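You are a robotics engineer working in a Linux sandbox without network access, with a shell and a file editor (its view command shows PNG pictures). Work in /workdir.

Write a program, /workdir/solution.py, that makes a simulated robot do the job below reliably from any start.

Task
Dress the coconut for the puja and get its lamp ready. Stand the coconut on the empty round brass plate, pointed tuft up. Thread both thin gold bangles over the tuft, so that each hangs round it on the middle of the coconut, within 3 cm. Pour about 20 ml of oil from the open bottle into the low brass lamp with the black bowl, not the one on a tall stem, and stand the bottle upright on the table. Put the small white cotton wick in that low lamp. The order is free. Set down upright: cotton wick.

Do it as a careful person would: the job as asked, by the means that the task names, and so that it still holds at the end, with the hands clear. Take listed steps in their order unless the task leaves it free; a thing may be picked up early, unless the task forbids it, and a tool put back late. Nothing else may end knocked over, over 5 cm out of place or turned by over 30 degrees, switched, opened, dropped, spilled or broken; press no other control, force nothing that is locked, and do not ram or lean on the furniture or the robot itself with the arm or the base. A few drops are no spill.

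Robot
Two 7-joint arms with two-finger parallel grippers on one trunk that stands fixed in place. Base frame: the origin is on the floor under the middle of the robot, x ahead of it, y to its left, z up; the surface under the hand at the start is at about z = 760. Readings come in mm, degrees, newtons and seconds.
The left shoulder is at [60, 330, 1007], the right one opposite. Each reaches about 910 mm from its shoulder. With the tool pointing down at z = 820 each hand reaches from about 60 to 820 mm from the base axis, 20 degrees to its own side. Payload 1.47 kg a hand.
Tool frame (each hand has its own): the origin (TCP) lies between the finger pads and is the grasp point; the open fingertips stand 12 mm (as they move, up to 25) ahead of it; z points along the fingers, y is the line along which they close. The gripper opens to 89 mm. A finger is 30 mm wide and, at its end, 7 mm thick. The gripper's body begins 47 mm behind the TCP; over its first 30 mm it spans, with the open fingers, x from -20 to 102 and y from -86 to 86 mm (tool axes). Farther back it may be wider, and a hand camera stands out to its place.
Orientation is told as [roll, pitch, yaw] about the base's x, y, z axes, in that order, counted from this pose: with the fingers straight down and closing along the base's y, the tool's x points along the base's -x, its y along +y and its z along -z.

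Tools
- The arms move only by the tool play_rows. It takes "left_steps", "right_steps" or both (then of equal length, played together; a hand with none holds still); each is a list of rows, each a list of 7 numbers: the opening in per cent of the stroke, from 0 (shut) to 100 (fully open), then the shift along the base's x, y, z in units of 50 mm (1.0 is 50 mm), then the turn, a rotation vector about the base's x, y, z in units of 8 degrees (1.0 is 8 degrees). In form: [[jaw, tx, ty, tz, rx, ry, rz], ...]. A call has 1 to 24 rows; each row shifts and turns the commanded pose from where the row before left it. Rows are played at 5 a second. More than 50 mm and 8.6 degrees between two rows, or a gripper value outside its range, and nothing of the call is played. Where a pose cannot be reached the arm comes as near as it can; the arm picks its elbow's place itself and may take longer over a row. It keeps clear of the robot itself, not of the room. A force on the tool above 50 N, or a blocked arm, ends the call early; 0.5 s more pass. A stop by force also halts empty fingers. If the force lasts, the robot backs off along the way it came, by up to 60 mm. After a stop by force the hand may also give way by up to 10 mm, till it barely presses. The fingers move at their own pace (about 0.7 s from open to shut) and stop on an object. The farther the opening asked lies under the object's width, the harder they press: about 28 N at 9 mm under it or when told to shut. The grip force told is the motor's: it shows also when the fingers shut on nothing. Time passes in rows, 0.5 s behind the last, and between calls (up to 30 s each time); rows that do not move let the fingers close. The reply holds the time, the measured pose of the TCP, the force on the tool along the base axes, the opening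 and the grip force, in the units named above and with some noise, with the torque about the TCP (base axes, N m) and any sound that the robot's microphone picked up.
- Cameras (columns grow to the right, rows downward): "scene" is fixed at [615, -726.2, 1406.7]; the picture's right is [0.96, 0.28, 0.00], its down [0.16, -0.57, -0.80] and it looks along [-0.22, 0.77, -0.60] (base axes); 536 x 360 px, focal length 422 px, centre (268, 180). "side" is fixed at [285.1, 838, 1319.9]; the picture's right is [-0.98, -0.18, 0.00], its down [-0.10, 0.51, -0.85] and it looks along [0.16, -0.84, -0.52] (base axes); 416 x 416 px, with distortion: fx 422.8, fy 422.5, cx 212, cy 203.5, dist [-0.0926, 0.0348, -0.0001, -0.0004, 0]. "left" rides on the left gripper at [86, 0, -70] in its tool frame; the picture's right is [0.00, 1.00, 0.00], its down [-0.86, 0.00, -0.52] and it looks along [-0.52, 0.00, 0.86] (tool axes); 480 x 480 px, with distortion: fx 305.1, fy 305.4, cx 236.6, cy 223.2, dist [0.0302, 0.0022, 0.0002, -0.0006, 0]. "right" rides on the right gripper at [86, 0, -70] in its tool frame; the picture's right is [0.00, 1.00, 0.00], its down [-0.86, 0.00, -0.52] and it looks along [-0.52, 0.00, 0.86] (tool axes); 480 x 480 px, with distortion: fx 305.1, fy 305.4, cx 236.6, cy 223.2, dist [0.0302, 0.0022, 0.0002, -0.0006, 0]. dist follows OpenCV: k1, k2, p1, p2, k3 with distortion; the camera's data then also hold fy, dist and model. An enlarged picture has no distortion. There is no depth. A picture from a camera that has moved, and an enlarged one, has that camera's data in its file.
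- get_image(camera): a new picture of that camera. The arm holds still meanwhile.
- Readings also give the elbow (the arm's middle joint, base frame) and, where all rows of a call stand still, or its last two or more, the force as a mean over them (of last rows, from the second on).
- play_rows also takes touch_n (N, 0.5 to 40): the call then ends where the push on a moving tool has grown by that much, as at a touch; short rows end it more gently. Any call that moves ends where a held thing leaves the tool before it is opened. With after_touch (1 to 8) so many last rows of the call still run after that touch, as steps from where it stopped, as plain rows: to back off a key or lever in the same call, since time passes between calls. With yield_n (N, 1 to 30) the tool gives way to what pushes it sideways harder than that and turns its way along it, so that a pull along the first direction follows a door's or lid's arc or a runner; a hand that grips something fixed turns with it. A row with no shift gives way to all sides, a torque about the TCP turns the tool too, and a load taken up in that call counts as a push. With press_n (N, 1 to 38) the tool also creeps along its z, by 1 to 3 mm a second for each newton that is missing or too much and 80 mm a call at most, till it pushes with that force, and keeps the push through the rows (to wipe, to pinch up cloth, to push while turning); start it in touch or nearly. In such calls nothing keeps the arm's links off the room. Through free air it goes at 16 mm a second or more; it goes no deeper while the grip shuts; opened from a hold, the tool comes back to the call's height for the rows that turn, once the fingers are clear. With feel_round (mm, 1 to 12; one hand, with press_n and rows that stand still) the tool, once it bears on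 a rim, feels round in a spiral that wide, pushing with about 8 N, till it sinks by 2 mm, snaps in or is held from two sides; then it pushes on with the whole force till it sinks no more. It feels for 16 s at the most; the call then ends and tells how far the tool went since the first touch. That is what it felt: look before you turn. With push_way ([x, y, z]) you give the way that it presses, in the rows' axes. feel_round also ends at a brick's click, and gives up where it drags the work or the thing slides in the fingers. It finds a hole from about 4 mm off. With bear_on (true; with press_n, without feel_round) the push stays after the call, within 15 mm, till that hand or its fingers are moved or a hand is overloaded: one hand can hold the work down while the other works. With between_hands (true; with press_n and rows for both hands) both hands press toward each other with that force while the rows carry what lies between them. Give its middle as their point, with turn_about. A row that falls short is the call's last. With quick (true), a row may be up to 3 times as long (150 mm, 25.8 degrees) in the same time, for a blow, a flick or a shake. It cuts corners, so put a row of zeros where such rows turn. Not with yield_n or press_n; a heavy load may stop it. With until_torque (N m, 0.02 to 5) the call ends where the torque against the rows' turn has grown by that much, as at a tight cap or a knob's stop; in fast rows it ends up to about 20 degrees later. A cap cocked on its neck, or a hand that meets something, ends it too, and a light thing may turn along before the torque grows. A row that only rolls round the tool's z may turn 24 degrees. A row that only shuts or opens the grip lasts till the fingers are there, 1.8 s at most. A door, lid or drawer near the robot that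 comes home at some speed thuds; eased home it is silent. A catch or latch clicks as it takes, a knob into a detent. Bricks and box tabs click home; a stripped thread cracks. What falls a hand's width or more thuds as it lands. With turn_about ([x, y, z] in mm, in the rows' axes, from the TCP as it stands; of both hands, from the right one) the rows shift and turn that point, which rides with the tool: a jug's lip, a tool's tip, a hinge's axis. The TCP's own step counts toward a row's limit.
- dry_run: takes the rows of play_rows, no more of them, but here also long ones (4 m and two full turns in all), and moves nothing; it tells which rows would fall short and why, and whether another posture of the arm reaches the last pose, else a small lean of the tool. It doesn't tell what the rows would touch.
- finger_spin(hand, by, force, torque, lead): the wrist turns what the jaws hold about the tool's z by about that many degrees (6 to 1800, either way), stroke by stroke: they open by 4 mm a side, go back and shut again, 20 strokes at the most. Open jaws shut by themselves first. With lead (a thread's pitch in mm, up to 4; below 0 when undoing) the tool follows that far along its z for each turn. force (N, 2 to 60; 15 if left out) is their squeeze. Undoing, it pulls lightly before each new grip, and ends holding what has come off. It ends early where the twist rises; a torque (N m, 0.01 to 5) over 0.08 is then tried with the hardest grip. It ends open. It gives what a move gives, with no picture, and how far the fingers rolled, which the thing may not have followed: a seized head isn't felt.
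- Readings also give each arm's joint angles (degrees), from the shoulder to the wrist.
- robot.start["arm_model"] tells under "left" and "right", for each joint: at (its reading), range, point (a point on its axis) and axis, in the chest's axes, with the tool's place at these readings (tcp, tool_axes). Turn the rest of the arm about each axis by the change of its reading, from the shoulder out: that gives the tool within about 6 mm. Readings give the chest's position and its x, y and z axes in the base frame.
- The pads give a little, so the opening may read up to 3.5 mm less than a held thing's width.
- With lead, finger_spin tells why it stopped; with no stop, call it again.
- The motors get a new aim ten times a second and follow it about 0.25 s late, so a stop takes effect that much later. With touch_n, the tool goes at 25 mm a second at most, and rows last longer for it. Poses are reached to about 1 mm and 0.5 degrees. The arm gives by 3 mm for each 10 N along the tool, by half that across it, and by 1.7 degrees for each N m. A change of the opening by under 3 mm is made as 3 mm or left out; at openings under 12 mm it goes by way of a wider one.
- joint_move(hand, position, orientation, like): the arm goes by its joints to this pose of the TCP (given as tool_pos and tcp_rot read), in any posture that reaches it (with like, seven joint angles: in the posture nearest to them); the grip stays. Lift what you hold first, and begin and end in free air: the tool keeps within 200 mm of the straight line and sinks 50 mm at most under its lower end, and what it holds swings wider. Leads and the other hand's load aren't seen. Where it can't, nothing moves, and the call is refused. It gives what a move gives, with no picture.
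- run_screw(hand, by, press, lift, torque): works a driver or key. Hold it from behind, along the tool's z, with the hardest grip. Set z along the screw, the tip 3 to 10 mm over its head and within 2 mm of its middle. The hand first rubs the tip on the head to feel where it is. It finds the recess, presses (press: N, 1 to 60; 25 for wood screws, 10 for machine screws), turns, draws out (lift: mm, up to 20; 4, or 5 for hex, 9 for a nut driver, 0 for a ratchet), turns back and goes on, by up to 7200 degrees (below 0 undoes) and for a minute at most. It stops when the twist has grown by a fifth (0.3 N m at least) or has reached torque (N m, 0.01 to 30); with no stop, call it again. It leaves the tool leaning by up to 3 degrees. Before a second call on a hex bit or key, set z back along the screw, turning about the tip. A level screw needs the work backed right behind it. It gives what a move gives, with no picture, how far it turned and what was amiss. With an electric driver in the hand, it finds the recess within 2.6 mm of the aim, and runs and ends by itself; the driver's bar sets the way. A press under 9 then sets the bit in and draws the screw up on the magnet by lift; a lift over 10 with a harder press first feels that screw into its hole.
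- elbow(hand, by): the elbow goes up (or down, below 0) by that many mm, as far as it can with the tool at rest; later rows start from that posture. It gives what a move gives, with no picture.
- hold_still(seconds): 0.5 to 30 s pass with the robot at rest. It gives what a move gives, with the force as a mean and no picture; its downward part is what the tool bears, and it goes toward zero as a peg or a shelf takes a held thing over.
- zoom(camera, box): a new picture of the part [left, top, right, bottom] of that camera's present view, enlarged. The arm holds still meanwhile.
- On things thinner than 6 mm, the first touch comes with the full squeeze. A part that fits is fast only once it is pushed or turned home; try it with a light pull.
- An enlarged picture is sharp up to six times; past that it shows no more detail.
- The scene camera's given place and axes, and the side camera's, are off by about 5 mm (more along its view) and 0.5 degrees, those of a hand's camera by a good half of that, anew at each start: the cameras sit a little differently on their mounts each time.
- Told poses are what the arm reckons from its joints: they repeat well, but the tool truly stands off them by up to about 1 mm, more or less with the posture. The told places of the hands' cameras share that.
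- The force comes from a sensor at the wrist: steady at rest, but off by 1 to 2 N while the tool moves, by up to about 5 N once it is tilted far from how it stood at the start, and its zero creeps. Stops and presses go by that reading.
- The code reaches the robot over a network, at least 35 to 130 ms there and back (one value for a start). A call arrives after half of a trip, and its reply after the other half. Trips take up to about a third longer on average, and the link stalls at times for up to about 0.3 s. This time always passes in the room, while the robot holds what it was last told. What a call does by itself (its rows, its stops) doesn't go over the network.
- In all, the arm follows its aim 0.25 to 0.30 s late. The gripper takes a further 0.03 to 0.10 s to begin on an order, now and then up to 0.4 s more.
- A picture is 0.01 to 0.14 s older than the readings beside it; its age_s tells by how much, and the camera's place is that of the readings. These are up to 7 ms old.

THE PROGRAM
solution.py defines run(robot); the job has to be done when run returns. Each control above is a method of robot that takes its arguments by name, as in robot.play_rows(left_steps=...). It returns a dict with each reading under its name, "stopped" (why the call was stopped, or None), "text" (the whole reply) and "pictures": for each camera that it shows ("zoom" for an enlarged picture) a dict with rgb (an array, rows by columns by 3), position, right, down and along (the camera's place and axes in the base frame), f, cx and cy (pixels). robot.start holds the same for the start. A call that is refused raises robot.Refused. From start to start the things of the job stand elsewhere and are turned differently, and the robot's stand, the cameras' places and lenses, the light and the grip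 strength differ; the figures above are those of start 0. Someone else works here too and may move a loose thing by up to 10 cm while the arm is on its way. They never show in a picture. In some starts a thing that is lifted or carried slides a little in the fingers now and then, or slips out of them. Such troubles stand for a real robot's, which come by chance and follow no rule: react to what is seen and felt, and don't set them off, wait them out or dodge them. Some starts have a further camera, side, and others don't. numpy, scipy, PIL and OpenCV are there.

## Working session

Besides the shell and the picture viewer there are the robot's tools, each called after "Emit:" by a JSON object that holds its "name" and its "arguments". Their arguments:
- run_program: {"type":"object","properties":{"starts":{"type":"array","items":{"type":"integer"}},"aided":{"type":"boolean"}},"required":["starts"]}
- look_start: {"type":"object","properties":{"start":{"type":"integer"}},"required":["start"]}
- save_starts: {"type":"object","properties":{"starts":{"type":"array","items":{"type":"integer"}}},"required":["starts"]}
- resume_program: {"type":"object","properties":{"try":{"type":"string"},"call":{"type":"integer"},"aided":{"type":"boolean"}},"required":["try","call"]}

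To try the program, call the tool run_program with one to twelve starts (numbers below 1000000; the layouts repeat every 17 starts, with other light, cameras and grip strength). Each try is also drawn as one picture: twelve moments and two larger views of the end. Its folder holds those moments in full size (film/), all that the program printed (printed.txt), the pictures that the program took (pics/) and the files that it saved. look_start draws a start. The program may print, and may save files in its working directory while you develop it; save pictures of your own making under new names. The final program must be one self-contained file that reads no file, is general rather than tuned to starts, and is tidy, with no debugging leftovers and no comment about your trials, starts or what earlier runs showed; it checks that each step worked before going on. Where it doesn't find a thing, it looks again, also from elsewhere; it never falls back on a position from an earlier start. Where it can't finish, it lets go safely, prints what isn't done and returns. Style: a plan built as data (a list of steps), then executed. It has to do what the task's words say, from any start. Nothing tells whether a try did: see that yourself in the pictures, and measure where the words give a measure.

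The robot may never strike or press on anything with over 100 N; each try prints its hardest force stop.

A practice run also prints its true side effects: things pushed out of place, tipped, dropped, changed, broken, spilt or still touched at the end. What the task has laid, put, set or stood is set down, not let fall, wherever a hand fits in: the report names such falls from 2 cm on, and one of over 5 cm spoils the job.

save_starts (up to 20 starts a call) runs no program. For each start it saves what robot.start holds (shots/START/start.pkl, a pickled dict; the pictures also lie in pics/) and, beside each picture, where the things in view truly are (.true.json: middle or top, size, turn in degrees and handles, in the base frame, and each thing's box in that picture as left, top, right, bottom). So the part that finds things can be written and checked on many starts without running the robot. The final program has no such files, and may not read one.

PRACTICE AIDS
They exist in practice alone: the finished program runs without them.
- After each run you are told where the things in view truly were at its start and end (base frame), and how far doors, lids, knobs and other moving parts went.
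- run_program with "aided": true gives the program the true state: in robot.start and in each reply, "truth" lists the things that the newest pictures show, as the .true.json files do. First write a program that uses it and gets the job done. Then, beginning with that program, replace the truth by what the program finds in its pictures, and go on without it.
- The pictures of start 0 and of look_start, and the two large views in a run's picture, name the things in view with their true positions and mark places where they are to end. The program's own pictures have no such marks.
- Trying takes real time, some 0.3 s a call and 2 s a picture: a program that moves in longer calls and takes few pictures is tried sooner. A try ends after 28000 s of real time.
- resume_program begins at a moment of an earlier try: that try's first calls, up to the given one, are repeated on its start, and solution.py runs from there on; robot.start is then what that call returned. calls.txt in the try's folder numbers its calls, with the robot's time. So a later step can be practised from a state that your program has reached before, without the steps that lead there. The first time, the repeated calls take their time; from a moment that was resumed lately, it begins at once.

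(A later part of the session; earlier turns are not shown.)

Emit:
{"name": "run_program", "arguments": {"starts": [29,30,31,32,33,34,35,36,37,38,39,45]}}

```text
start 29: the program ran to its end; ended at 724 s after 415 calls; force stops 0; side effects: none; picture: runs/014_start29/film.png
truly, at the start (base frame, mm): coconut middle [492.0, 145.0, 838.0], turned -12.0 degrees; brass flower plate middle [495.0, -20.0, 769.0], turned -90.0 degrees; gold bangle middle [363.0, 244.0, 762.0], turned 9.0 degrees; gold bangle middle [370.0, -262.0, 762.0], turned -7.0 degrees; lamp oil bottle middle [439.0, -348.0, 834.0], turned 136.0 degrees; low brass lamp middle [540.0, -179.0, 781.0], turned 66.0 degrees; puja table top [720.0, 0.0, 760.0], turned -90.0 degrees; cotton wick middle [339.0, 419.0, 774.0], turned -162.0 degrees; kubera lamp top [535.0, -177.0, 782.0], turned 66.0 degrees
truly, at the end (base frame, mm): coconut middle [494.0, -17.0, 842.0], turned -17.0 degrees; brass flower plate middle [495.0, -20.0, 769.0], turned -90.0 degrees; gold bangle middle [494.0, -16.0, 874.0], turned -18.0 degrees; gold bangle middle [495.0, -19.0, 878.0], turned 17.0 degrees; lamp oil bottle middle [443.0, -346.0, 834.0], turned 139.0 degrees; low brass lamp middle [540.0, -179.0, 781.0], turned 66.0 degrees; puja table top [720.0, 0.0, 760.0], turned -90.0 degrees; cotton wick middle [539.0, -178.0, 796.0], turned 147.0 degrees; kubera lamp top [535.0, -177.0, 782.0], turned 66.0 degrees
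truly, parts that move: rubber key tag turns from 0 (shut) to 100 (open) degrees: -0 at the start, -0 to -0 on the way, -0 at the end; large split ring turns from 0 (shut) to 110 (open) degrees: -0 at the start, -0 to -0 on the way, -0 at the end; medallion turns from 0 (shut) to 100 (open) degrees: 0 at the start, 0 to 0 on the way, 0 at the end; cash box lock turns from 0 (shut) to 90 (open) degrees: 0 at the start, 0 to 0 on the way, 0 at the end; cash box lid turns from 0 (shut) to 105 (open) degrees: -0 at the start, -0 to -0 on the way, -0 at the end
stand the wick in the lamp: the wick is not where it was
All steps are done.

start 30: the program ran to its end; ended at 961 s after 520 calls; force stops 1, the hardest at 56 N; side effects: none; picture: runs/014_start30/film.png
truly, at the start (base frame, mm): coconut middle [580.0, 150.0, 838.0], turned -90.0 degrees; brass flower plate middle [545.0, -20.0, 769.0], turned -90.0 degrees; gold bangle middle [395.0, 114.0, 762.0], turned -146.0 degrees; gold bangle middle [440.0, -212.0, 762.0], turned -42.0 degrees; lamp oil bottle middle [510.0, -372.0, 834.0], turned 174.0 degrees; low brass lamp middle [562.0, -198.0, 781.0], turned 65.0 degrees; puja table top [770.0, 0.0, 760.0], turned -90.0 degrees; cotton wick middle [505.0, 306.0, 774.0], turned -19.0 degrees; kubera lamp top [557.0, -196.0, 782.0], turned 65.0 degrees
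truly, at the end (base frame, mm): coconut middle [549.0, -19.0, 842.0], turned -91.0 degrees; brass flower plate middle [545.0, -20.0, 769.0], turned -90.0 degrees; gold bangle middle [550.0, -19.0, 873.0], turned -147.0 degrees; gold bangle middle [546.0, -20.0, 878.0], turned -27.0 degrees; lamp oil bottle middle [518.0, -351.0, 834.0], turned 161.0 degrees; low brass lamp middle [562.0, -198.0, 781.0], turned 65.0 degrees; puja table top [770.0, 0.0, 760.0], turned -90.0 degrees; cotton wick middle [559.0, -195.0, 796.0], turned -73.0 degrees; kubera lamp top [557.0, -196.0, 782.0], turned 65.0 degrees
truly, parts that move: rubber key tag turns from 0 (shut) to 100 (open) degrees: -0 at the start, -0 to -0 on the way, -0 at the end; large split ring turns from 0 (shut) to 110 (open) degrees: -0 at the start, -0 to -0 on the way, -0 at the end; medallion turns from 0 (shut) to 100 (open) degrees: 0 at the start, 0 to 0 on the way, 0 at the end; cash box lock turns from 0 (shut) to 90 (open) degrees: 0 at the start, 0 to 0 on the way, 0 at the end
pour the oil and stand the bottle back: the bottle has shifted in the fingers
stand the wick in the lamp: the wick is not where it was
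All steps are done.

start 31: the program ran to its end; ended at 453 s after 293 calls; force stops 0; side effects: none; picture: runs/014_start31/film.png
truly, at the start (base frame, mm): coconut middle [528.0, 364.0, 838.0], turned 90.0 degrees; brass flower plate middle [487.0, -9.0, 769.0], turned -180.0 degrees; gold bangle middle [346.0, 172.0, 762.0], turned 40.0 degrees; gold bangle middle [404.0, -273.0, 762.0], turned -125.0 degrees; lamp oil bottle middle [509.0, -377.0, 834.0], turned 79.0 degrees; low brass lamp middle [523.0, -246.0, 781.0], turned -83.0 degrees; puja table top [720.0, 0.0, 760.0], turned -90.0 degrees; cotton wick middle [390.0, 291.0, 774.0], turned 9.0 degrees; kubera lamp top [529.0, -245.0, 782.0], turned -83.0 degrees
truly, at the end (base frame, mm): coconut middle [545.0, 448.0, 838.0], turned 83.0 degrees; brass flower plate middle [487.0, -9.0, 769.0], turned -180.0 degrees; gold bangle middle [544.0, 448.0, 870.0], turned 83.0 degrees; gold bangle middle [404.0, -273.0, 762.0], turned -125.0 degrees; lamp oil bottle middle [508.0, -373.0, 834.0], turned 80.0 degrees; low brass lamp middle [523.0, -246.0, 781.0], turned -83.0 degrees; puja table top [720.0, 0.0, 760.0], turned -90.0 degrees; cotton wick middle [530.0, -245.0, 796.0], turned -59.0 degrees; kubera lamp top [529.0, -245.0, 782.0], turned -83.0 degrees
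truly, parts that move: rubber key tag turns from 0 (shut) to 100 (open) degrees: -0 at the start, -0 to -0 on the way, -0 at the end; large split ring turns from 0 (shut) to 110 (open) degrees: -0 at the start, -0 to -0 on the way, -0 at the end; medallion turns from 0 (shut) to 100 (open) degrees: 0 at the start, 0 to 0 on the way, 0 at the end; locker door turns from 0 (shut) to 120 (open) degrees: 0 at the start, 0 to 0 on the way, 0 at the end; cash box lock turns from 0 (shut) to 90 (open) degrees: 0 at the start, 0 to 0 on the way, 0 at the end; cash box lid turns from 0 (shut) to 105 (open) degrees: -0 at the start, -0 to -0 on the way, -0 at the end
pour the oil and stand the bottle back: the lamp is not where it was
pour the oil and stand the bottle back: the lamp is not where it was
pour the oil and stand the bottle back: the lamp is not where it was
pour the oil and stand the bottle back: the lamp is not where it was
pour the oil and stand the bottle back: the lamp is not where it was
stand the coconut on the plate: the coconut is not where it was
stand the coconut on the plate: a pose is out of reach
stand the coconut on the plate: a pose is out of reach
stand the coconut on the plate: a pose is out of reach
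stand the coconut on the plate: a pose is out of reach
thread the second bangle: a pose is out of reach
thread the second bangle: a pose is out of reach
thread the second bangle: a pose is out of reach
thread the second bangle: a pose is out of reach
thread the second bangle: a pose is out of reach
thread the second bangle: a pose is out of reach
Not done: pour the oil and stand the bottle back; stand the coconut on the plate; thread the second bangle

start 32: the program ran to its end; ended at 732 s after 407 calls; force stops 0; side effects: none; picture: runs/014_start32/film.png
truly, at the start (base frame, mm): coconut middle [523.0, 276.0, 838.0], turned -83.0 degrees; brass flower plate middle [495.0, 30.0, 769.0], turned -90.0 degrees; gold bangle middle [383.0, 308.0, 762.0], turned 152.0 degrees; gold bangle middle [554.0, -186.0, 762.0], turned 8.0 degrees; lamp oil bottle middle [675.0, -369.0, 834.0], turned 0.0 degrees; low brass lamp middle [390.0, -239.0, 781.0], turned -66.0 degrees; puja table top [720.0, 50.0, 760.0], turned -90.0 degrees; cotton wick middle [373.0, 446.0, 774.0], turned 140.0 degrees; kubera lamp top [395.0, -237.0, 782.0], turned -66.0 degrees; oil bottle cap middle [600.0, -370.0, 767.0], turned -90.0 degrees; rubber key tag middle [711.0, 47.0, 783.0], turned to -0.0 degrees (shut 0.0, open 100.0); dimple key middle [733.0, 68.0, 768.0], turned -5.0 degrees; large split ring middle [726.0, 32.0, 769.0], turned to -0.0 degrees (shut 0.0, open 110.0); rose petal middle [677.0, 360.0, 766.0], turned 96.0 degrees; rose petal middle [649.0, 397.0, 766.0], turned 66.0 degrees; rose petal middle [673.0, 385.0, 766.0], turned -100.0 degrees
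truly, at the end (base frame, mm): coconut middle [491.0, 29.0, 842.0], turned -81.0 degrees; brass flower plate middle [495.0, 30.0, 769.0], turned -90.0 degrees; gold bangle middle [489.0, 28.0, 878.0], turned 122.0 degrees; gold bangle middle [492.0, 29.0, 874.0], turned 32.0 degrees; lamp oil bottle middle [678.0, -363.0, 834.0], turned 5.0 degrees; low brass lamp middle [390.0, -239.0, 781.0], turned -66.0 degrees; puja table top [720.0, 50.0, 760.0], turned -90.0 degrees; cotton wick middle [396.0, -238.0, 796.0], turned 50.0 degrees; kubera lamp top [395.0, -237.0, 782.0], turned -66.0 degrees; oil bottle cap middle [600.0, -370.0, 767.0], turned -90.0 degrees
truly, parts that move: rubber key tag turns from 0 (shut) to 100 (open) degrees: -0 at the start, -0 to -0 on the way, -0 at the end; large split ring turns from 0 (shut) to 110 (open) degrees: -0 at the start, -0 to -0 on the way, -0 at the end; locker door turns from 0 (shut) to 120 (open) degrees: 0 at the start, 0 to 0 on the way, 0 at the end; medallion turns from 0 (shut) to 100 (open) degrees: 0 at the start, 0 to 0 on the way, 0 at the end; cash box lock turns from 0 (shut) to 90 (open) degrees: 0 at the start, 0 to 0 on the way, 0 at the end; cash box lid turns from 0 (shut) to 105 (open) degrees: -0 at the start, -0 to -0 on the way, -0 at the end
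All steps are done.

start 33: the program ran to its end; ended at 806 s after 471 calls; force stops 0; side effects: none; picture: runs/014_start33/film.png
truly, at the start (base frame, mm): coconut middle [580.0, 150.0, 838.0], turned -90.0 degrees; brass flower plate middle [545.0, -20.0, 769.0], turned -90.0 degrees; gold bangle middle [436.0, 227.0, 762.0], turned -46.0 degrees; gold bangle middle [497.0, -194.0, 762.0], turned -157.0 degrees; lamp oil bottle middle [461.0, -283.0, 834.0], turned -82.0 degrees; low brass lamp middle [640.0, -325.0, 781.0], turned -4.0 degrees; puja table top [770.0, 0.0, 760.0], turned -90.0 degrees; cotton wick middle [371.0, 398.0, 774.0], turned 175.0 degrees; kubera lamp top [640.0, -319.0, 782.0], turned -4.0 degrees; oil bottle cap middle [650.0, -420.0, 767.0], turned -90.0 degrees
truly, at the end (base frame, mm): coconut middle [544.0, -15.0, 842.0], turned -95.0 degrees; brass flower plate middle [545.0, -20.0, 769.0], turned -90.0 degrees; gold bangle middle [545.0, -19.0, 874.0], turned -66.0 degrees; gold bangle middle [547.0, -19.0, 878.0], turned -137.0 degrees; lamp oil bottle middle [459.0, -278.0, 834.0], turned -74.0 degrees; low brass lamp middle [640.0, -325.0, 781.0], turned -4.0 degrees; puja table top [770.0, 0.0, 760.0], turned -90.0 degrees; cotton wick middle [639.0, -317.0, 796.0], turned 80.0 degrees; kubera lamp top [640.0, -319.0, 782.0], turned -4.0 degrees
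truly, parts that move: locker door turns from 0 (shut) to 120 (open) degrees: 0 at the start, 0 to 0 on the way, 0 at the end; rubber key tag turns from 0 (shut) to 100 (open) degrees: -0 at the start, -0 to -0 on the way, -0 at the end; large split ring turns from 0 (shut) to 110 (open) degrees: -0 at the start, -0 to -0 on the way, -0 at the end; medallion turns from 0 (shut) to 100 (open) degrees: 0 at the start, 0 to 0 on the way, 0 at the end; small split ring turns from 0 (shut) to 80 (open) degrees: -0 at the start, -0 to -0 on the way, -0 at the end; cash box lock turns from 0 (shut) to 90 (open) degrees: 0 at the start, 0 to 0 on the way, 0 at the end; cash box lid turns from 0 (shut) to 105 (open) degrees: -0 at the start, -0 to -0 on the way, -0 at the end
stand the coconut on the plate: stopped in row 5 (right hand): the arm was blocked (forearm on something outside); the commanded pose is now the measured one
thread the second bangle: stopped in row 16 (right hand): the held thing left the tool; the commanded pose is now the measured one
thread the second bangle: could not find the bangle
thread the second bangle: could not find the bangle
thread the second bangle: could not find the bangle
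thread the second bangle: could not find the bangle
thread the second bangle: could not find the bangle
Not done: thread the second bangle

start 34: the program ran to its end; ended at 724 s after 404 calls; force stops 0; side effects: none; picture: runs/014_start34/film.png
truly, at the start (base frame, mm): coconut middle [473.0, 178.0, 838.0], turned 100.0 degrees; brass flower plate middle [545.0, -20.0, 769.0], turned -90.0 degrees; gold bangle middle [525.0, 370.0, 762.0], turned 53.0 degrees; gold bangle middle [485.0, -191.0, 762.0], turned 9.0 degrees; lamp oil bottle middle [647.0, -316.0, 834.0], turned -137.0 degrees; low brass lamp middle [584.0, -200.0, 781.0], turned -90.0 degrees; puja table top [770.0, 0.0, 760.0], turned -90.0 degrees; cotton wick middle [547.0, 286.0, 774.0], turned 120.0 degrees; kubera lamp top [590.0, -200.0, 782.0], turned -90.0 degrees
truly, at the end (base frame, mm): coconut middle [544.0, -23.0, 842.0], turned 102.0 degrees; brass flower plate middle [545.0, -20.0, 769.0], turned -90.0 degrees; gold bangle middle [543.0, -27.0, 878.0], turned 10.0 degrees; gold bangle middle [545.0, -21.0, 874.0], turned 21.0 degrees; lamp oil bottle middle [653.0, -309.0, 834.0], turned -133.0 degrees; low brass lamp middle [584.0, -200.0, 781.0], turned -90.0 degrees; puja table top [770.0, 0.0, 760.0], turned -90.0 degrees; cotton wick middle [591.0, -198.0, 796.0], turned 59.0 degrees; kubera lamp top [590.0, -200.0, 782.0], turned -90.0 degrees
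truly, parts that move: rubber key tag turns from 0 (shut) to 100 (open) degrees: -0 at the start, -0 to -0 on the way, -0 at the end; large split ring turns from 0 (shut) to 110 (open) degrees: -0 at the start, -0 to -0 on the way, -0 at the end; medallion turns from 0 (shut) to 100 (open) degrees: 0 at the start, 0 to 0 on the way, 0 at the end; locker door turns from 0 (shut) to 120 (open) degrees: 0 at the start, 0 to 0 on the way, 0 at the end; cash box lock turns from 0 (shut) to 90 (open) degrees: 0 at the start, 0 to 0 on the way, 0 at the end
All steps are done.

start 35: the program ran to its end; ended at 708 s after 404 calls; force stops 0; side effects: none; picture: runs/014_start35/film.png
truly, at the start (base frame, mm): coconut middle [580.0, 383.0, 838.0], turned 89.0 degrees; brass flower plate middle [545.0, 30.0, 769.0], turned -90.0 degrees; gold bangle middle [473.0, 240.0, 762.0], turned -89.0 degrees; gold bangle middle [487.0, -137.0, 762.0], turned 12.0 degrees; lamp oil bottle middle [481.0, -489.0, 834.0], turned 22.0 degrees; low brass lamp middle [647.0, -263.0, 781.0], turned 90.0 degrees; puja table top [770.0, 50.0, 760.0], turned -90.0 degrees; cotton wick middle [569.0, 515.0, 774.0], turned -169.0 degrees; kubera lamp top [641.0, -263.0, 782.0], turned 90.0 degrees
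truly, at the end (base frame, mm): coconut middle [545.0, 31.0, 842.0], turned 90.0 degrees; brass flower plate middle [545.0, 30.0, 769.0], turned -90.0 degrees; gold bangle middle [543.0, 32.0, 878.0], turned -108.0 degrees; gold bangle middle [544.0, 31.0, 874.0], turned 24.0 degrees; lamp oil bottle middle [483.0, -487.0, 834.0], turned 24.0 degrees; low brass lamp middle [647.0, -263.0, 781.0], turned 90.0 degrees; puja table top [770.0, 50.0, 760.0], turned -90.0 degrees; cotton wick middle [644.0, -264.0, 796.0], turned 86.0 degrees; kubera lamp top [641.0, -263.0, 782.0], turned 90.0 degrees
truly, parts that move: locker door turns from 0 (shut) to 120 (open) degrees: 0 at the start, 0 to 0 on the way, 0 at the end; rubber key tag turns from 0 (shut) to 100 (open) degrees: -0 at the start, -0 to -0 on the way, -0 at the end; large split ring turns from 0 (shut) to 110 (open) degrees: -0 at the start, -0 to -0 on the way, -0 at the end; medallion turns from 0 (shut) to 100 (open) degrees: 0 at the start, 0 to 0 on the way, 0 at the end; cash box lock turns from 0 (shut) to 90 (open) degrees: 0 at the start, 0 to 0 on the way, 0 at the end; cash box lid turns from 0 (shut) to 105 (open) degrees: -0 at the start, -0 to -0 on the way, -0 at the end
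All steps are done.

start 36: the program ran to its end; ended at 710 s after 412 calls; force stops 0; side effects: none; picture: runs/014_start36/film.png
truly, at the start (base frame, mm): coconut middle [580.0, 200.0, 838.0], turned -90.0 degrees; brass flower plate middle [545.0, 30.0, 769.0], turned -90.0 degrees; gold bangle middle [512.0, 398.0, 762.0], turned 97.0 degrees; gold bangle middle [433.0, -141.0, 762.0], turned -35.0 degrees; lamp oil bottle middle [569.0, -323.0, 834.0], turned -61.0 degrees; low brass lamp middle [421.0, -304.0, 781.0], turned 2.0 degrees; puja table top [770.0, 50.0, 760.0], turned -90.0 degrees; cotton wick middle [397.0, 415.0, 774.0], turned -178.0 degrees; kubera lamp top [421.0, -298.0, 782.0], turned 2.0 degrees
truly, at the end (base frame, mm): coconut middle [546.0, 32.0, 842.0], turned -88.0 degrees; brass flower plate middle [545.0, 30.0, 769.0], turned -90.0 degrees; gold bangle middle [546.0, 32.0, 874.0], turned 57.0 degrees; gold bangle middle [548.0, 32.0, 878.0], turned -25.0 degrees; lamp oil bottle middle [573.0, -321.0, 834.0], turned -61.0 degrees; low brass lamp middle [421.0, -304.0, 781.0], turned 2.0 degrees; puja table top [770.0, 50.0, 760.0], turned -90.0 degrees; cotton wick middle [423.0, -299.0, 796.0], turned 90.0 degrees; kubera lamp top [421.0, -298.0, 782.0], turned 2.0 degrees
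truly, parts that move: locker door turns from 0 (shut) to 120 (open) degrees: 0 at the start, 0 to 0 on the way, 0 at the end; rubber key tag turns from 0 (shut) to 100 (open) degrees: -0 at the start, -0 to -0 on the way, -0 at the end; large split ring turns from 0 (shut) to 110 (open) degrees: -0 at the start, -0 to -0 on the way, -0 at the end; medallion turns from 0 (shut) to 100 (open) degrees: 0 at the start, 0 to 0 on the way, 0 at the end; cash box lock turns from 0 (shut) to 90 (open) degrees: 0 at the start, 0 to 0 on the way, 0 at the end
All steps are done.

start 37: the program ran to its end; ended at 713 s after 413 calls; force stops 0; side effects: none; picture: runs/014_start37/film.png
truly, at the start (base frame, mm): coconut middle [560.0, 274.0, 838.0], turned -3.0 degrees; brass flower plate middle [485.0, 7.0, 769.0], turned 33.0 degrees; gold bangle middle [433.0, 361.0, 762.0], turned 129.0 degrees; gold bangle middle [408.0, -211.0, 762.0], turned 148.0 degrees; lamp oil bottle middle [470.0, -475.0, 834.0], turned 141.0 degrees; low brass lamp middle [445.0, -353.0, 781.0], turned -7.0 degrees; puja table top [770.0, 50.0, 760.0], turned -90.0 degrees; cotton wick middle [545.0, 381.0, 774.0], turned 141.0 degrees; kubera lamp top [446.0, -347.0, 782.0], turned -7.0 degrees; oil bottle cap middle [650.0, -370.0, 767.0], turned -90.0 degrees; rubber key tag middle [761.0, 47.0, 783.0], turned to -0.0 degrees (shut 0.0, open 100.0); dimple key middle [783.0, 68.0, 768.0], turned -5.0 degrees; left table drawer middle [550.0, 330.0, 663.0], slid to 0.0 (shut 0.0, open 260.0); large split ring middle [776.0, 32.0, 769.0], turned to -0.0 degrees (shut 0.0, open 110.0); rose petal middle [727.0, 360.0, 766.0], turned 96.0 degrees
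truly, at the end (base frame, mm): coconut middle [487.0, 12.0, 842.0], turned -5.0 degrees; brass flower plate middle [485.0, 7.0, 769.0], turned 33.0 degrees; gold bangle middle [488.0, 16.0, 878.0], turned 88.0 degrees; gold bangle middle [487.0, 13.0, 874.0], turned 169.0 degrees; lamp oil bottle middle [473.0, -472.0, 834.0], turned 145.0 degrees; low brass lamp middle [445.0, -353.0, 781.0], turned -7.0 degrees; puja table top [770.0, 50.0, 760.0], turned -90.0 degrees; cotton wick middle [447.0, -347.0, 796.0], turned 51.0 degrees; kubera lamp top [446.0, -347.0, 782.0], turned -7.0 degrees
truly, parts that move: rubber key tag turns from 0 (shut) to 100 (open) degrees: -0 at the start, -0 to -0 on the way, -0 at the end; left table drawer slides from 0 (shut) to 260 (open) mm: 0 at the start, 0 to 0 on the way, 0 at the end; large split ring turns from 0 (shut) to 110 (open) degrees: -0 at the start, -0 to -0 on the way, -0 at the end; medallion turns from 0 (shut) to 100 (open) degrees: 0 at the start, 0 to 0 on the way, 0 at the end
All steps are done.

start 38: the program ran to its end; ended at 701 s after 410 calls; force stops 0; side effects: none; picture: runs/014_start38/film.png
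truly, at the start (base frame, mm): coconut middle [529.0, 201.0, 838.0], turned -107.0 degrees; brass flower plate middle [545.0, 30.0, 769.0], turned -90.0 degrees; gold bangle middle [475.0, 333.0, 762.0], turned 0.0 degrees; gold bangle middle [418.0, -161.0, 762.0], turned -65.0 degrees; lamp oil bottle middle [426.0, -397.0, 834.0], turned -117.0 degrees; low brass lamp middle [550.0, -290.0, 781.0], turned -137.0 degrees; puja table top [770.0, 50.0, 760.0], turned -90.0 degrees; cotton wick middle [630.0, 363.0, 774.0], turned -159.0 degrees; kubera lamp top [554.0, -294.0, 782.0], turned -137.0 degrees
truly, at the end (base frame, mm): coconut middle [545.0, 31.0, 842.0], turned -105.0 degrees; brass flower plate middle [545.0, 30.0, 769.0], turned -90.0 degrees; gold bangle middle [544.0, 32.0, 878.0], turned -31.0 degrees; gold bangle middle [545.0, 31.0, 874.0], turned -53.0 degrees; lamp oil bottle middle [429.0, -392.0, 834.0], turned -119.0 degrees; low brass lamp middle [550.0, -290.0, 781.0], turned -137.0 degrees; puja table top [770.0, 50.0, 760.0], turned -90.0 degrees; cotton wick middle [557.0, -294.0, 796.0], turned 125.0 degrees; kubera lamp top [554.0, -294.0, 782.0], turned -137.0 degrees
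truly, parts that move: locker door turns from 0 (shut) to 120 (open) degrees: 0 at the start, 0 to 0 on the way, 0 at the end; rubber key tag turns from 0 (shut) to 100 (open) degrees: -0 at the start, -0 to -0 on the way, -0 at the end; large split ring turns from 0 (shut) to 110 (open) degrees: -0 at the start, -0 to -0 on the way, -0 at the end; medallion turns from 0 (shut) to 100 (open) degrees: 0 at the start, 0 to 0 on the way, 0 at the end
All steps are done.

start 39: the program ran to its end; ended at 741 s after 400 calls; force stops 0; side effects: none; picture: runs/014_start39/film.png
truly, at the start (base frame, mm): coconut middle [530.0, 150.0, 838.0], turned -90.0 degrees; brass flower plate middle [495.0, -20.0, 769.0], turned -90.0 degrees; gold bangle middle [385.0, 322.0, 762.0], turned -148.0 degrees; gold bangle middle [393.0, -233.0, 762.0], turned -64.0 degrees; lamp oil bottle middle [409.0, -338.0, 834.0], turned 100.0 degrees; low brass lamp middle [534.0, -200.0, 781.0], turned -90.0 degrees; puja table top [720.0, 0.0, 760.0], turned -90.0 degrees; cotton wick middle [463.0, 230.0, 774.0], turned -7.0 degrees; kubera lamp top [540.0, -200.0, 782.0], turned -90.0 degrees; oil bottle cap middle [600.0, -420.0, 767.0], turned -90.0 degrees
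truly, at the end (base frame, mm): coconut middle [494.0, -19.0, 842.0], turned -91.0 degrees; brass flower plate middle [495.0, -20.0, 769.0], turned -90.0 degrees; gold bangle middle [494.0, -19.0, 874.0], turned 174.0 degrees; gold bangle middle [494.0, -19.0, 878.0], turned -74.0 degrees; lamp oil bottle middle [412.0, -336.0, 834.0], turned 93.0 degrees; low brass lamp middle [534.0, -200.0, 781.0], turned -90.0 degrees; puja table top [720.0, 0.0, 760.0], turned -90.0 degrees; cotton wick middle [538.0, -201.0, 796.0], turned -59.0 degrees; kubera lamp top [540.0, -200.0, 782.0], turned -90.0 degrees
truly, parts that move: rubber key tag turns from 0 (shut) to 100 (open) degrees: -0 at the start, -0 to -0 on the way, -0 at the end; large split ring turns from 0 (shut) to 110 (open) degrees: -0 at the start, -0 to -0 on the way, -0 at the end; medallion turns from 0 (shut) to 100 (open) degrees: 0 at the start, 0 to 0 on the way, 0 at the end
All steps are done.

start 45: the program ran to its end; ended at 789 s after 461 calls; force stops 0; side effects: none; picture: runs/014_start45/film.png
truly, at the start (base frame, mm): coconut middle [581.0, 327.0, 838.0], turned 166.0 degrees; brass flower plate middle [595.0, 30.0, 769.0], turned -90.0 degrees; gold bangle middle [447.0, 241.0, 762.0], turned 25.0 degrees; gold bangle middle [456.0, -187.0, 762.0], turned -52.0 degrees; lamp oil bottle middle [622.0, -279.0, 834.0], turned 44.0 degrees; low brass lamp middle [562.0, -141.0, 781.0], turned -173.0 degrees; puja table top [820.0, 50.0, 760.0], turned -90.0 degrees; cotton wick middle [646.0, 421.0, 774.0], turned -119.0 degrees; kubera lamp top [563.0, -147.0, 782.0], turned -173.0 degrees
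truly, at the end (base frame, mm): coconut middle [596.0, 29.0, 842.0], turned 163.0 degrees; brass flower plate middle [595.0, 30.0, 769.0], turned -90.0 degrees; gold bangle middle [685.0, 187.0, 764.0], turned -160.0 degrees; gold bangle middle [594.0, 31.0, 874.0], turned -40.0 degrees; lamp oil bottle middle [626.0, -268.0, 834.0], turned 51.0 degrees; low brass lamp middle [562.0, -141.0, 781.0], turned -173.0 degrees; puja table top [820.0, 50.0, 760.0], turned -90.0 degrees; cotton wick middle [564.0, -143.0, 796.0], turned -164.0 degrees; kubera lamp top [563.0, -147.0, 782.0], turned -173.0 degrees
truly, parts that move: right table drawer slides from 0 (shut) to 260 (open) mm: 0 at the start, 0 to 0 on the way, 0 at the end; rubber key tag turns from 0 (shut) to 100 (open) degrees: -0 at the start, -0.1 to -0 on the way, -0 at the end; large split ring turns from 0 (shut) to 110 (open) degrees: -0 at the start, -0 to -0 on the way, -0 at the end; locker door turns from 0 (shut) to 120 (open) degrees: 0 at the start, 0 to 0 on the way, 0 at the end; left table drawer slides from 0 (shut) to 260 (open) mm: 0 at the start, 0 to 0 on the way, 0 at the end; medallion turns from 0 (shut) to 100 (open) degrees: 0 at the start, 0 to 0 on the way, 0 at the end
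thread the second bangle: stopped in row 11 (left hand): the held thing left the tool; the commanded pose is now the measured one
thread the second bangle: the fingers did not reach the table
thread the second bangle: the fingers did not reach the table
thread the second bangle: the fingers did not reach the table
thread the second bangle: the fingers did not reach the table
thread the second bangle: the fingers did not reach the table
Not done: thread the second bangle
```

```bash
cd /workdir && ls && wc -l src/* && cat src/a_head.py src/b_see.py src/c_move.py
```

```text
__pycache__
ana.py
build.py
hooks
lib.py
pics
runs
shots
solution.py
src
start0
v
   49 src/a_head.py
  100 src/b_see.py
  185 src/c_move.py
  115 src/d_scene.py
   26 src/dev.py
   45 src/e_gauge.py
  474 src/f_job.py
   30 src/g_run.py
 1024 total
"""Dress the coconut for the puja and get its lamp ready.

Lengths are in mm, angles in degrees and forces in N, all in the base frame.
The things are found with the two hand cameras; PLAN, at the end, lists the steps.
"""
import math
from collections import namedtuple
from contextlib import suppress

import cv2
import numpy as np
from scipy.ndimage import binary_erosion, binary_fill_holes
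from scipy.spatial.transform import Rotation

TABLE = 760.0
UP = np.array([0.0, 0.0, 1.0])


class Setback(Exception):
    """A step did not go as planned; it is begun anew from a fresh look."""


def ensure(condition, trouble):
    if not condition:
        raise Setback(trouble)


def way(heading):
    """The level unit vector of a heading."""
    return np.array([math.cos(math.radians(heading)), math.sin(math.radians(heading)), 0.0])


def bearing(start, end):
    return math.degrees(math.atan2(end[1] - start[1], end[0] - start[0]))


def apart(a, b):
    """The distance of two points as seen from above."""
    return math.hypot(a[0] - b[0], a[1] - b[1])


def above(spot, z):
    return np.array([spot[0], spot[1], z], float)


def ramp(value, zero, one):
    return np.clip((value - zero) / (one - zero), 0.0, 1.0)


# ---------------------------------------------------------------- seeing

# A thing is known by a level circle, at a height over its foot: a colour fills the
# ring `on` (inner and outer radius), and the colour `foil` is absent from the rings `off`.
Mark = namedtuple("Mark", "height colour on foil off least")
MARKS = {
    "plate": Mark(18, "brass", (79, 89.5), "brass", [(89.5, 99)], 0.45),
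    "coconut": Mark(50, "husk", (35, 54), "husk", [(56, 70)], 0.35),
    "lamp": Mark(43, "dish", (33.5, 39), "dish", [(39.5, 47)], 0.42),
    "bottle": Mark(133, "red", (12.6, 15.6), "red", [(4, 9.5), (18.5, 23)], 0.3),
    "bangle": Mark(2.5, "gold", (32, 35), "gold", [(23, 28), (39, 44)], 0.3),
    "wick": Mark(5, "white", (0, 7.5), "solid", [(11, 17)], 0.55),
}
Sighting = namedtuple("Sighting", "score at")
NEAR_SIZES = (0.91, 0.94, 0.97, 1.0, 1.03, 1.06)   # from close by, the play in a camera's mount changes sizes


def ring_kernel(radii, step):
    size = math.ceil(radii[1] / step) + 1
    radius = np.hypot(*np.mgrid[-size:size + 1, -size:size + 1]) * step
    kernel = ramp(radius, radii[1] + step / 2, radii[1] - step / 2)
    if radii[0] > 0:
        kernel *= ramp(radius, radii[0] - step / 2, radii[0] + step / 2)
    return (kernel / kernel.sum()).astype(np.float32)


def level_grid(centre, reach, step):
    """Points round a centre at its height, with rows along x and columns along y."""
    counts = np.ceil(np.broadcast_to(reach, 2) / step).astype(int)
    x, y = np.mgrid[-counts[0]:counts[0] + 1, -counts[1]:counts[1] + 1] * step
    return centre + np.stack([x, y, np.zeros_like(x)], -1)


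class View:
    """A picture, sorted into colours by ratios that do not depend on the exposure."""

    def __init__(self, picture):
        self.camera = {key: np.asarray(value, float) for key, value in picture.items()
                       if key in ("position", "right", "down", "along", "f", "fy", "cx", "cy", "dist")
                       and value is not None}
        rgb = cv2.GaussianBlur(np.asarray(picture["rgb"], np.float32), (0, 0), 0.6)
        red, green, blue = cv2.split(np.log(rgb + 4))
        self.green = green
        yellow, pale = green - (red + blue) / 2, blue - red
        woody = (np.abs(yellow) < 0.05) & (pale < -0.3)
        grey = ramp(pale, -0.52, -0.38) * ramp(green - np.median(green), 0.65, 0.5)
        yellow += 0.01
        pale -= np.percentile(pale[woody], 40) if woody.mean() > 0.15 else -0.65
        warm, cloth = ramp(pale, 0.45, 0.28), ramp(pale, 1.1, 1.3)
        wood = ramp(np.abs(yellow), 0.08, 0.05) * warm
        brass = ramp(yellow, 0.1, 0.2) * warm
        husk = ramp(yellow, 0.025, 0.065) * ramp(yellow, 0.22, 0.17) * ramp(pale, 0.25, 0.1)
        pool = binary_erosion(binary_fill_holes(brass > 0.5)) * (1 - husk)
        self.colours = {
            "wood": wood,
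            "flat": np.maximum(wood, cloth),
            "solid": 1 - np.maximum(wood, cloth),
            "brass": brass,
            "dish": np.maximum(brass, pool),
            "gold": ramp(yellow, 0.02, 0.14) * warm,
            "husk": husk,
            "red": ramp(yellow, -0.02, -0.16) * warm,
            "grey": grey,
            "white": (1 - warm) * ramp(pale, 1.0, 0.85) * ramp(green, 4.0, 4.4),
        }

    def sample(self, layer, points):
        """The values of a layer of the picture at a 2-D array of points in the room."""
        camera = self.camera
        rays = points - camera["position"]
        depth = np.maximum(rays @ camera["along"], 1.0)
        x, y = np.clip(rays @ camera["right"] / depth, -2, 2), np.clip(rays @ camera["down"] / depth, -2, 2)
        k1, k2, p1, p2, k3 = camera.get("dist", np.zeros(5))
        r2 = x * x + y * y
        gain = 1 + r2 * (k1 + r2 * (k2 + r2 * k3))
        u = camera["cx"] + camera["f"] * (x * gain + 2 * p1 * x * y + p2 * (r2 + 2 * x * x))
        v = camera["cy"] + camera.get("fy", camera["f"]) * (y * gain + 2 * p2 * x * y + p1 * (r2 + 2 * y * y))
        return cv2.remap(layer.astype(np.float32), u.astype(np.float32), v.astype(np.float32), cv2.INTER_LINEAR)

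    def find(self, mark, near, reach, step=0.5, sizes=(1.0,)):
        """Where things with this mark stand on the level of `near`, within reach of it; best first."""
        rim = mark.off[-1][1] * max(sizes) + 2 * step
        grid = level_grid(near + mark.height * UP, np.add(reach, rim), step)
        colour, foil = (self.sample(self.colours[name], grid) for name in (mark.colour, mark.foil))

        def fit(size):
            on, *off = (ring_kernel(size * np.array(radii), step) for radii in (mark.on, *mark.off))
            return cv2.filter2D(colour, -1, on) - 1.5 * np.max([cv2.filter2D(foil, -1, ring) for ring in off], axis=0)

        score = np.max([fit(size) for size in sizes], axis=0)
        inner = (slice(int(rim / step), -int(rim / step)),) * 2
        score, grid = score[inner], grid[inner]
        found = []
        while score.max() > mark.least and len(found) < 6:
            peak = np.unravel_index(score.argmax(), score.shape)
            found.append(Sighting(float(score[peak]), above(grid[peak], near[2])))
            score[np.linalg.norm(grid - grid[peak], axis=-1) < rim] = 0
        return found


# ---------------------------------------------------------------- moving

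CAMERA = np.array([86.0, 0.0, -70.0])   # a hand's camera, in its tool frame
CAMERA_LEAN = 31                        # the tilt at which that camera looks straight down
STROKE = 89.0                           # the widest opening
HIGH = TABLE + 205                      # a tool at this height passes over all the things
ELBOW_ROOM = 380                        # how far to the side an idle hand keeps from a working one
SHOULDERS = {"left": np.array([60.0, 330.0, 1007.0]), "right": np.array([60.0, -330.0, 1007.0])}


class Pose(namedtuple("Pose", "at heading tilt")):
    """A tool with its camera toward `heading` and its fingers raised that way by `tilt` from straight down."""

    @classmethod
    def placing(cls, local, at, heading, tilt):
        """The pose that puts a point of the tool at a place."""
        return cls(at - cls(at, heading, tilt).axes @ local, heading, tilt)

    @property
    def axes(self):
        cos, sin = math.cos(math.radians(self.tilt)), math.sin(math.radians(self.tilt))
        x, z = cos * way(self.heading) + sin * UP, sin * way(self.heading) - cos * UP
        return np.column_stack([x, way(self.heading - 90), z])

    def shifted(self, shift):
        return self._replace(at=self.at + shift)

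    def at_height(self, z):
        return self._replace(at=above(self.at, z))

    def toward(self, other, share):
        return Pose(*(a + (b - a) * share for a, b in zip(self, other)))


def fingertips(opening):
    """How far the fingertips stand ahead of the tool's centre."""
    return float(np.interp(opening, [27, 49, 62, 71, 80, 89], [25, 23.1, 20.5, 18.6, 15.6, 12]))


def eased(count):
    """Shares of a way that starts and ends gently."""
    return (1 - np.cos(np.linspace(0, math.pi, count + 1)[1:])) / 2


class Hand:
    """One arm: its readings and the pose that it was last sent to."""

    def __init__(self, name, readings):
        self.name, self.readings = name, readings
        self.shoulder = SHOULDERS[name]
        self.side = 1 if name == "left" else -1
        self.opening = STROKE
        self.take_stand()

    def read(self, what):
        return np.asarray(self.readings[f"{self.name}_{what}"], float)

    def facing(self, spot):
        return bearing(self.shoulder, spot)

    def misses(self, pose):
        return np.linalg.norm(self.read("tool_pos") - pose.at)

    def take_stand(self):
        """Go on from where the tool is; the last joint tells how far round it has wound."""
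        at = self.read("tool_pos")
        self.axes = Rotation.from_euler("xyz", self.read("tcp_rot"), degrees=True).as_matrix() * [-1, 1, -1]
        heading = bearing((0, 0), self.axes[:, 1]) + 90
        tilt = math.degrees(math.atan2(self.axes[:, 2] @ way(heading), -self.axes[2, 2]))
        wound = self.facing(at) + self.side * self.read("joint angles")[6]
        self.pose = Pose(at, heading + 360 * round((wound - heading) / 360), tilt)

    def rows(self, path):
        rows, at, axes = [], self.pose.at, self.axes
        for pose in path:
            turn = Rotation.from_matrix(pose.axes @ axes.T).as_rotvec(degrees=True)
            rows.append([100 * self.opening / STROKE, *((pose.at - at) / 50).tolist(), *(turn / 8).tolist()])
            at, axes = pose.at, pose.axes
        return rows


class Body:
    """The robot's controls, in terms of poses."""

    def __init__(self, robot):
        self.robot = robot
        self.readings = dict(robot.start)
        self.hands = [Hand(name, self.readings) for name in ("left", "right")]

    def other(self, hand):
        return self.hands[hand is self.hands[0]]

    def nearest(self, spot):
        return min(self.hands, key=lambda hand: apart(hand.shoulder, spot))

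    def play(self, paths, **options):
        """Take hands along paths of equal length; returns why that ended early, if it did."""
        for first in range(0, len(next(iter(paths.values()))), 24):
            parts = {hand: path[first:first + 24] for hand, path in paths.items()}
            reply = self.robot.play_rows(**{f"{hand.name}_steps": hand.rows(part) for hand, part in parts.items()},
                                         **options)
            self.readings.update(reply)
            stopped = reply["stopped"]
            if "out of reach" in reply["text"] and any(hand.misses(part[-1]) > 6 for hand, part in parts.items()):
                stopped = stopped or "a pose is out of reach"
            for hand, part in parts.items():
                hand.pose, hand.axes = part[-1], part[-1].axes
                if stopped:
                    hand.take_stand()
            if stopped:
                return stopped
        return None

    def follow(self, paths, **options):
        stopped = self.play(paths, **options)
        ensure(not stopped, stopped)

    def move(self, goals, speed=45, spin=7.5, **options):
        """Take hands straight to their goals, by at most `speed` mm and `spin` degrees a row."""
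        span = max(max(np.linalg.norm(goal.at - hand.pose.at) / speed,
                       math.hypot(goal.heading - hand.pose.heading, goal.tilt - hand.pose.tilt) / spin)
                   for hand, goal in goals.items())
        shares = eased(max(1, math.ceil(span * math.pi / 2)))
        self.follow({hand: [hand.pose.toward(goal, share) for share in shares] for hand, goal in goals.items()},
                    **options)

    def travel(self, goals, **options):
        """Like move, but up and over all the things; an idle hand makes way."""
        if len(goals) == 1:
            (hand, goal), = goals.items()
            idle = self.other(hand)
            lacking = ELBOW_ROOM - idle.side * (idle.pose.at[1] - goal.at[1])
            if lacking > 0:
                goals = {hand: goal, idle: idle.pose.shifted(lacking * way(90 * idle.side))}
        low = {hand: hand.pose.at_height(HIGH) for hand in goals if hand.pose.at[2] < HIGH - 1}
        if low:
            self.move(low, speed=30)
        self.move({hand: goal.at_height(max(HIGH, goal.at[2])) for hand, goal in goals.items()}, **options)
        for hand in goals:
            if hand.misses(hand.pose) > 2.5:
                hand.take_stand()
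        if any(np.linalg.norm(goal.at - hand.pose.at) > 1 for hand, goal in goals.items()):
            self.move(goals, speed=25)

    def feel_down(self, hand, depth, speed=1.5, force=2.5):
        """Lower a hand by up to `depth`; returns whether it touched something on the way."""
        start, count = hand.pose, max(1, math.ceil(depth / speed))
        path = [start.shifted(-UP * depth * (row + 1) / count) for row in range(count)]
        stopped = self.play({hand: path}, touch_n=force)
        ensure(not stopped or "as much as was asked" in stopped, stopped)
        return bool(stopped)

    def grip(self, hand, opening):
        """Set the fingers; returns the opening that they come to."""
        hand.opening = opening
        self.play({hand: [hand.pose]})
        return float(hand.read("width"))

    def forces(self, seconds):
        """The mean force on each tool while the robot stands still."""
        self.readings.update(self.robot.hold_still(seconds=seconds))
        return {hand: hand.read("mean force") for hand in self.hands}

    def reaches(self, paths):
        reply = self.robot.dry_run(**{f"{hand.name}_steps": hand.rows(path) for hand, path in paths.items()})
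        dbg('dry', {k: v for k, v in reply.items() if 'short' in k})
        return not any("would fall short" in key for key in reply)

    def look(self, hand):
        return View(self.robot.get_image(camera=hand.name)["pictures"][hand.name])

    def look_closely(self, hand, spot, radius):
        """An enlarged view of what lies round a point."""
        x, y, z = hand.pose.axes.T @ (spot - hand.pose.at) - CAMERA
        cos, sin = math.cos(math.radians(CAMERA_LEAN)), math.sin(math.radians(CAMERA_LEAN))
        down, depth = -cos * x - sin * z, cos * z - sin * x
        picture = self.robot.start["pictures"][hand.name]
        size = min(np.shape(picture["rgb"])[:2])
        half = min(picture["f"] * radius / depth, size / 2 - 1)
        u, v = np.clip([picture["cx"] + picture["f"] * y / depth, picture["cy"] + picture["f"] * down / depth],
                       half, size - half)
        box = [float(edge) for edge in (u - half, v - half, u + half, v + half)]
        return View(self.robot.zoom(camera=hand.name, box=box)["pictures"]["zoom"])
```

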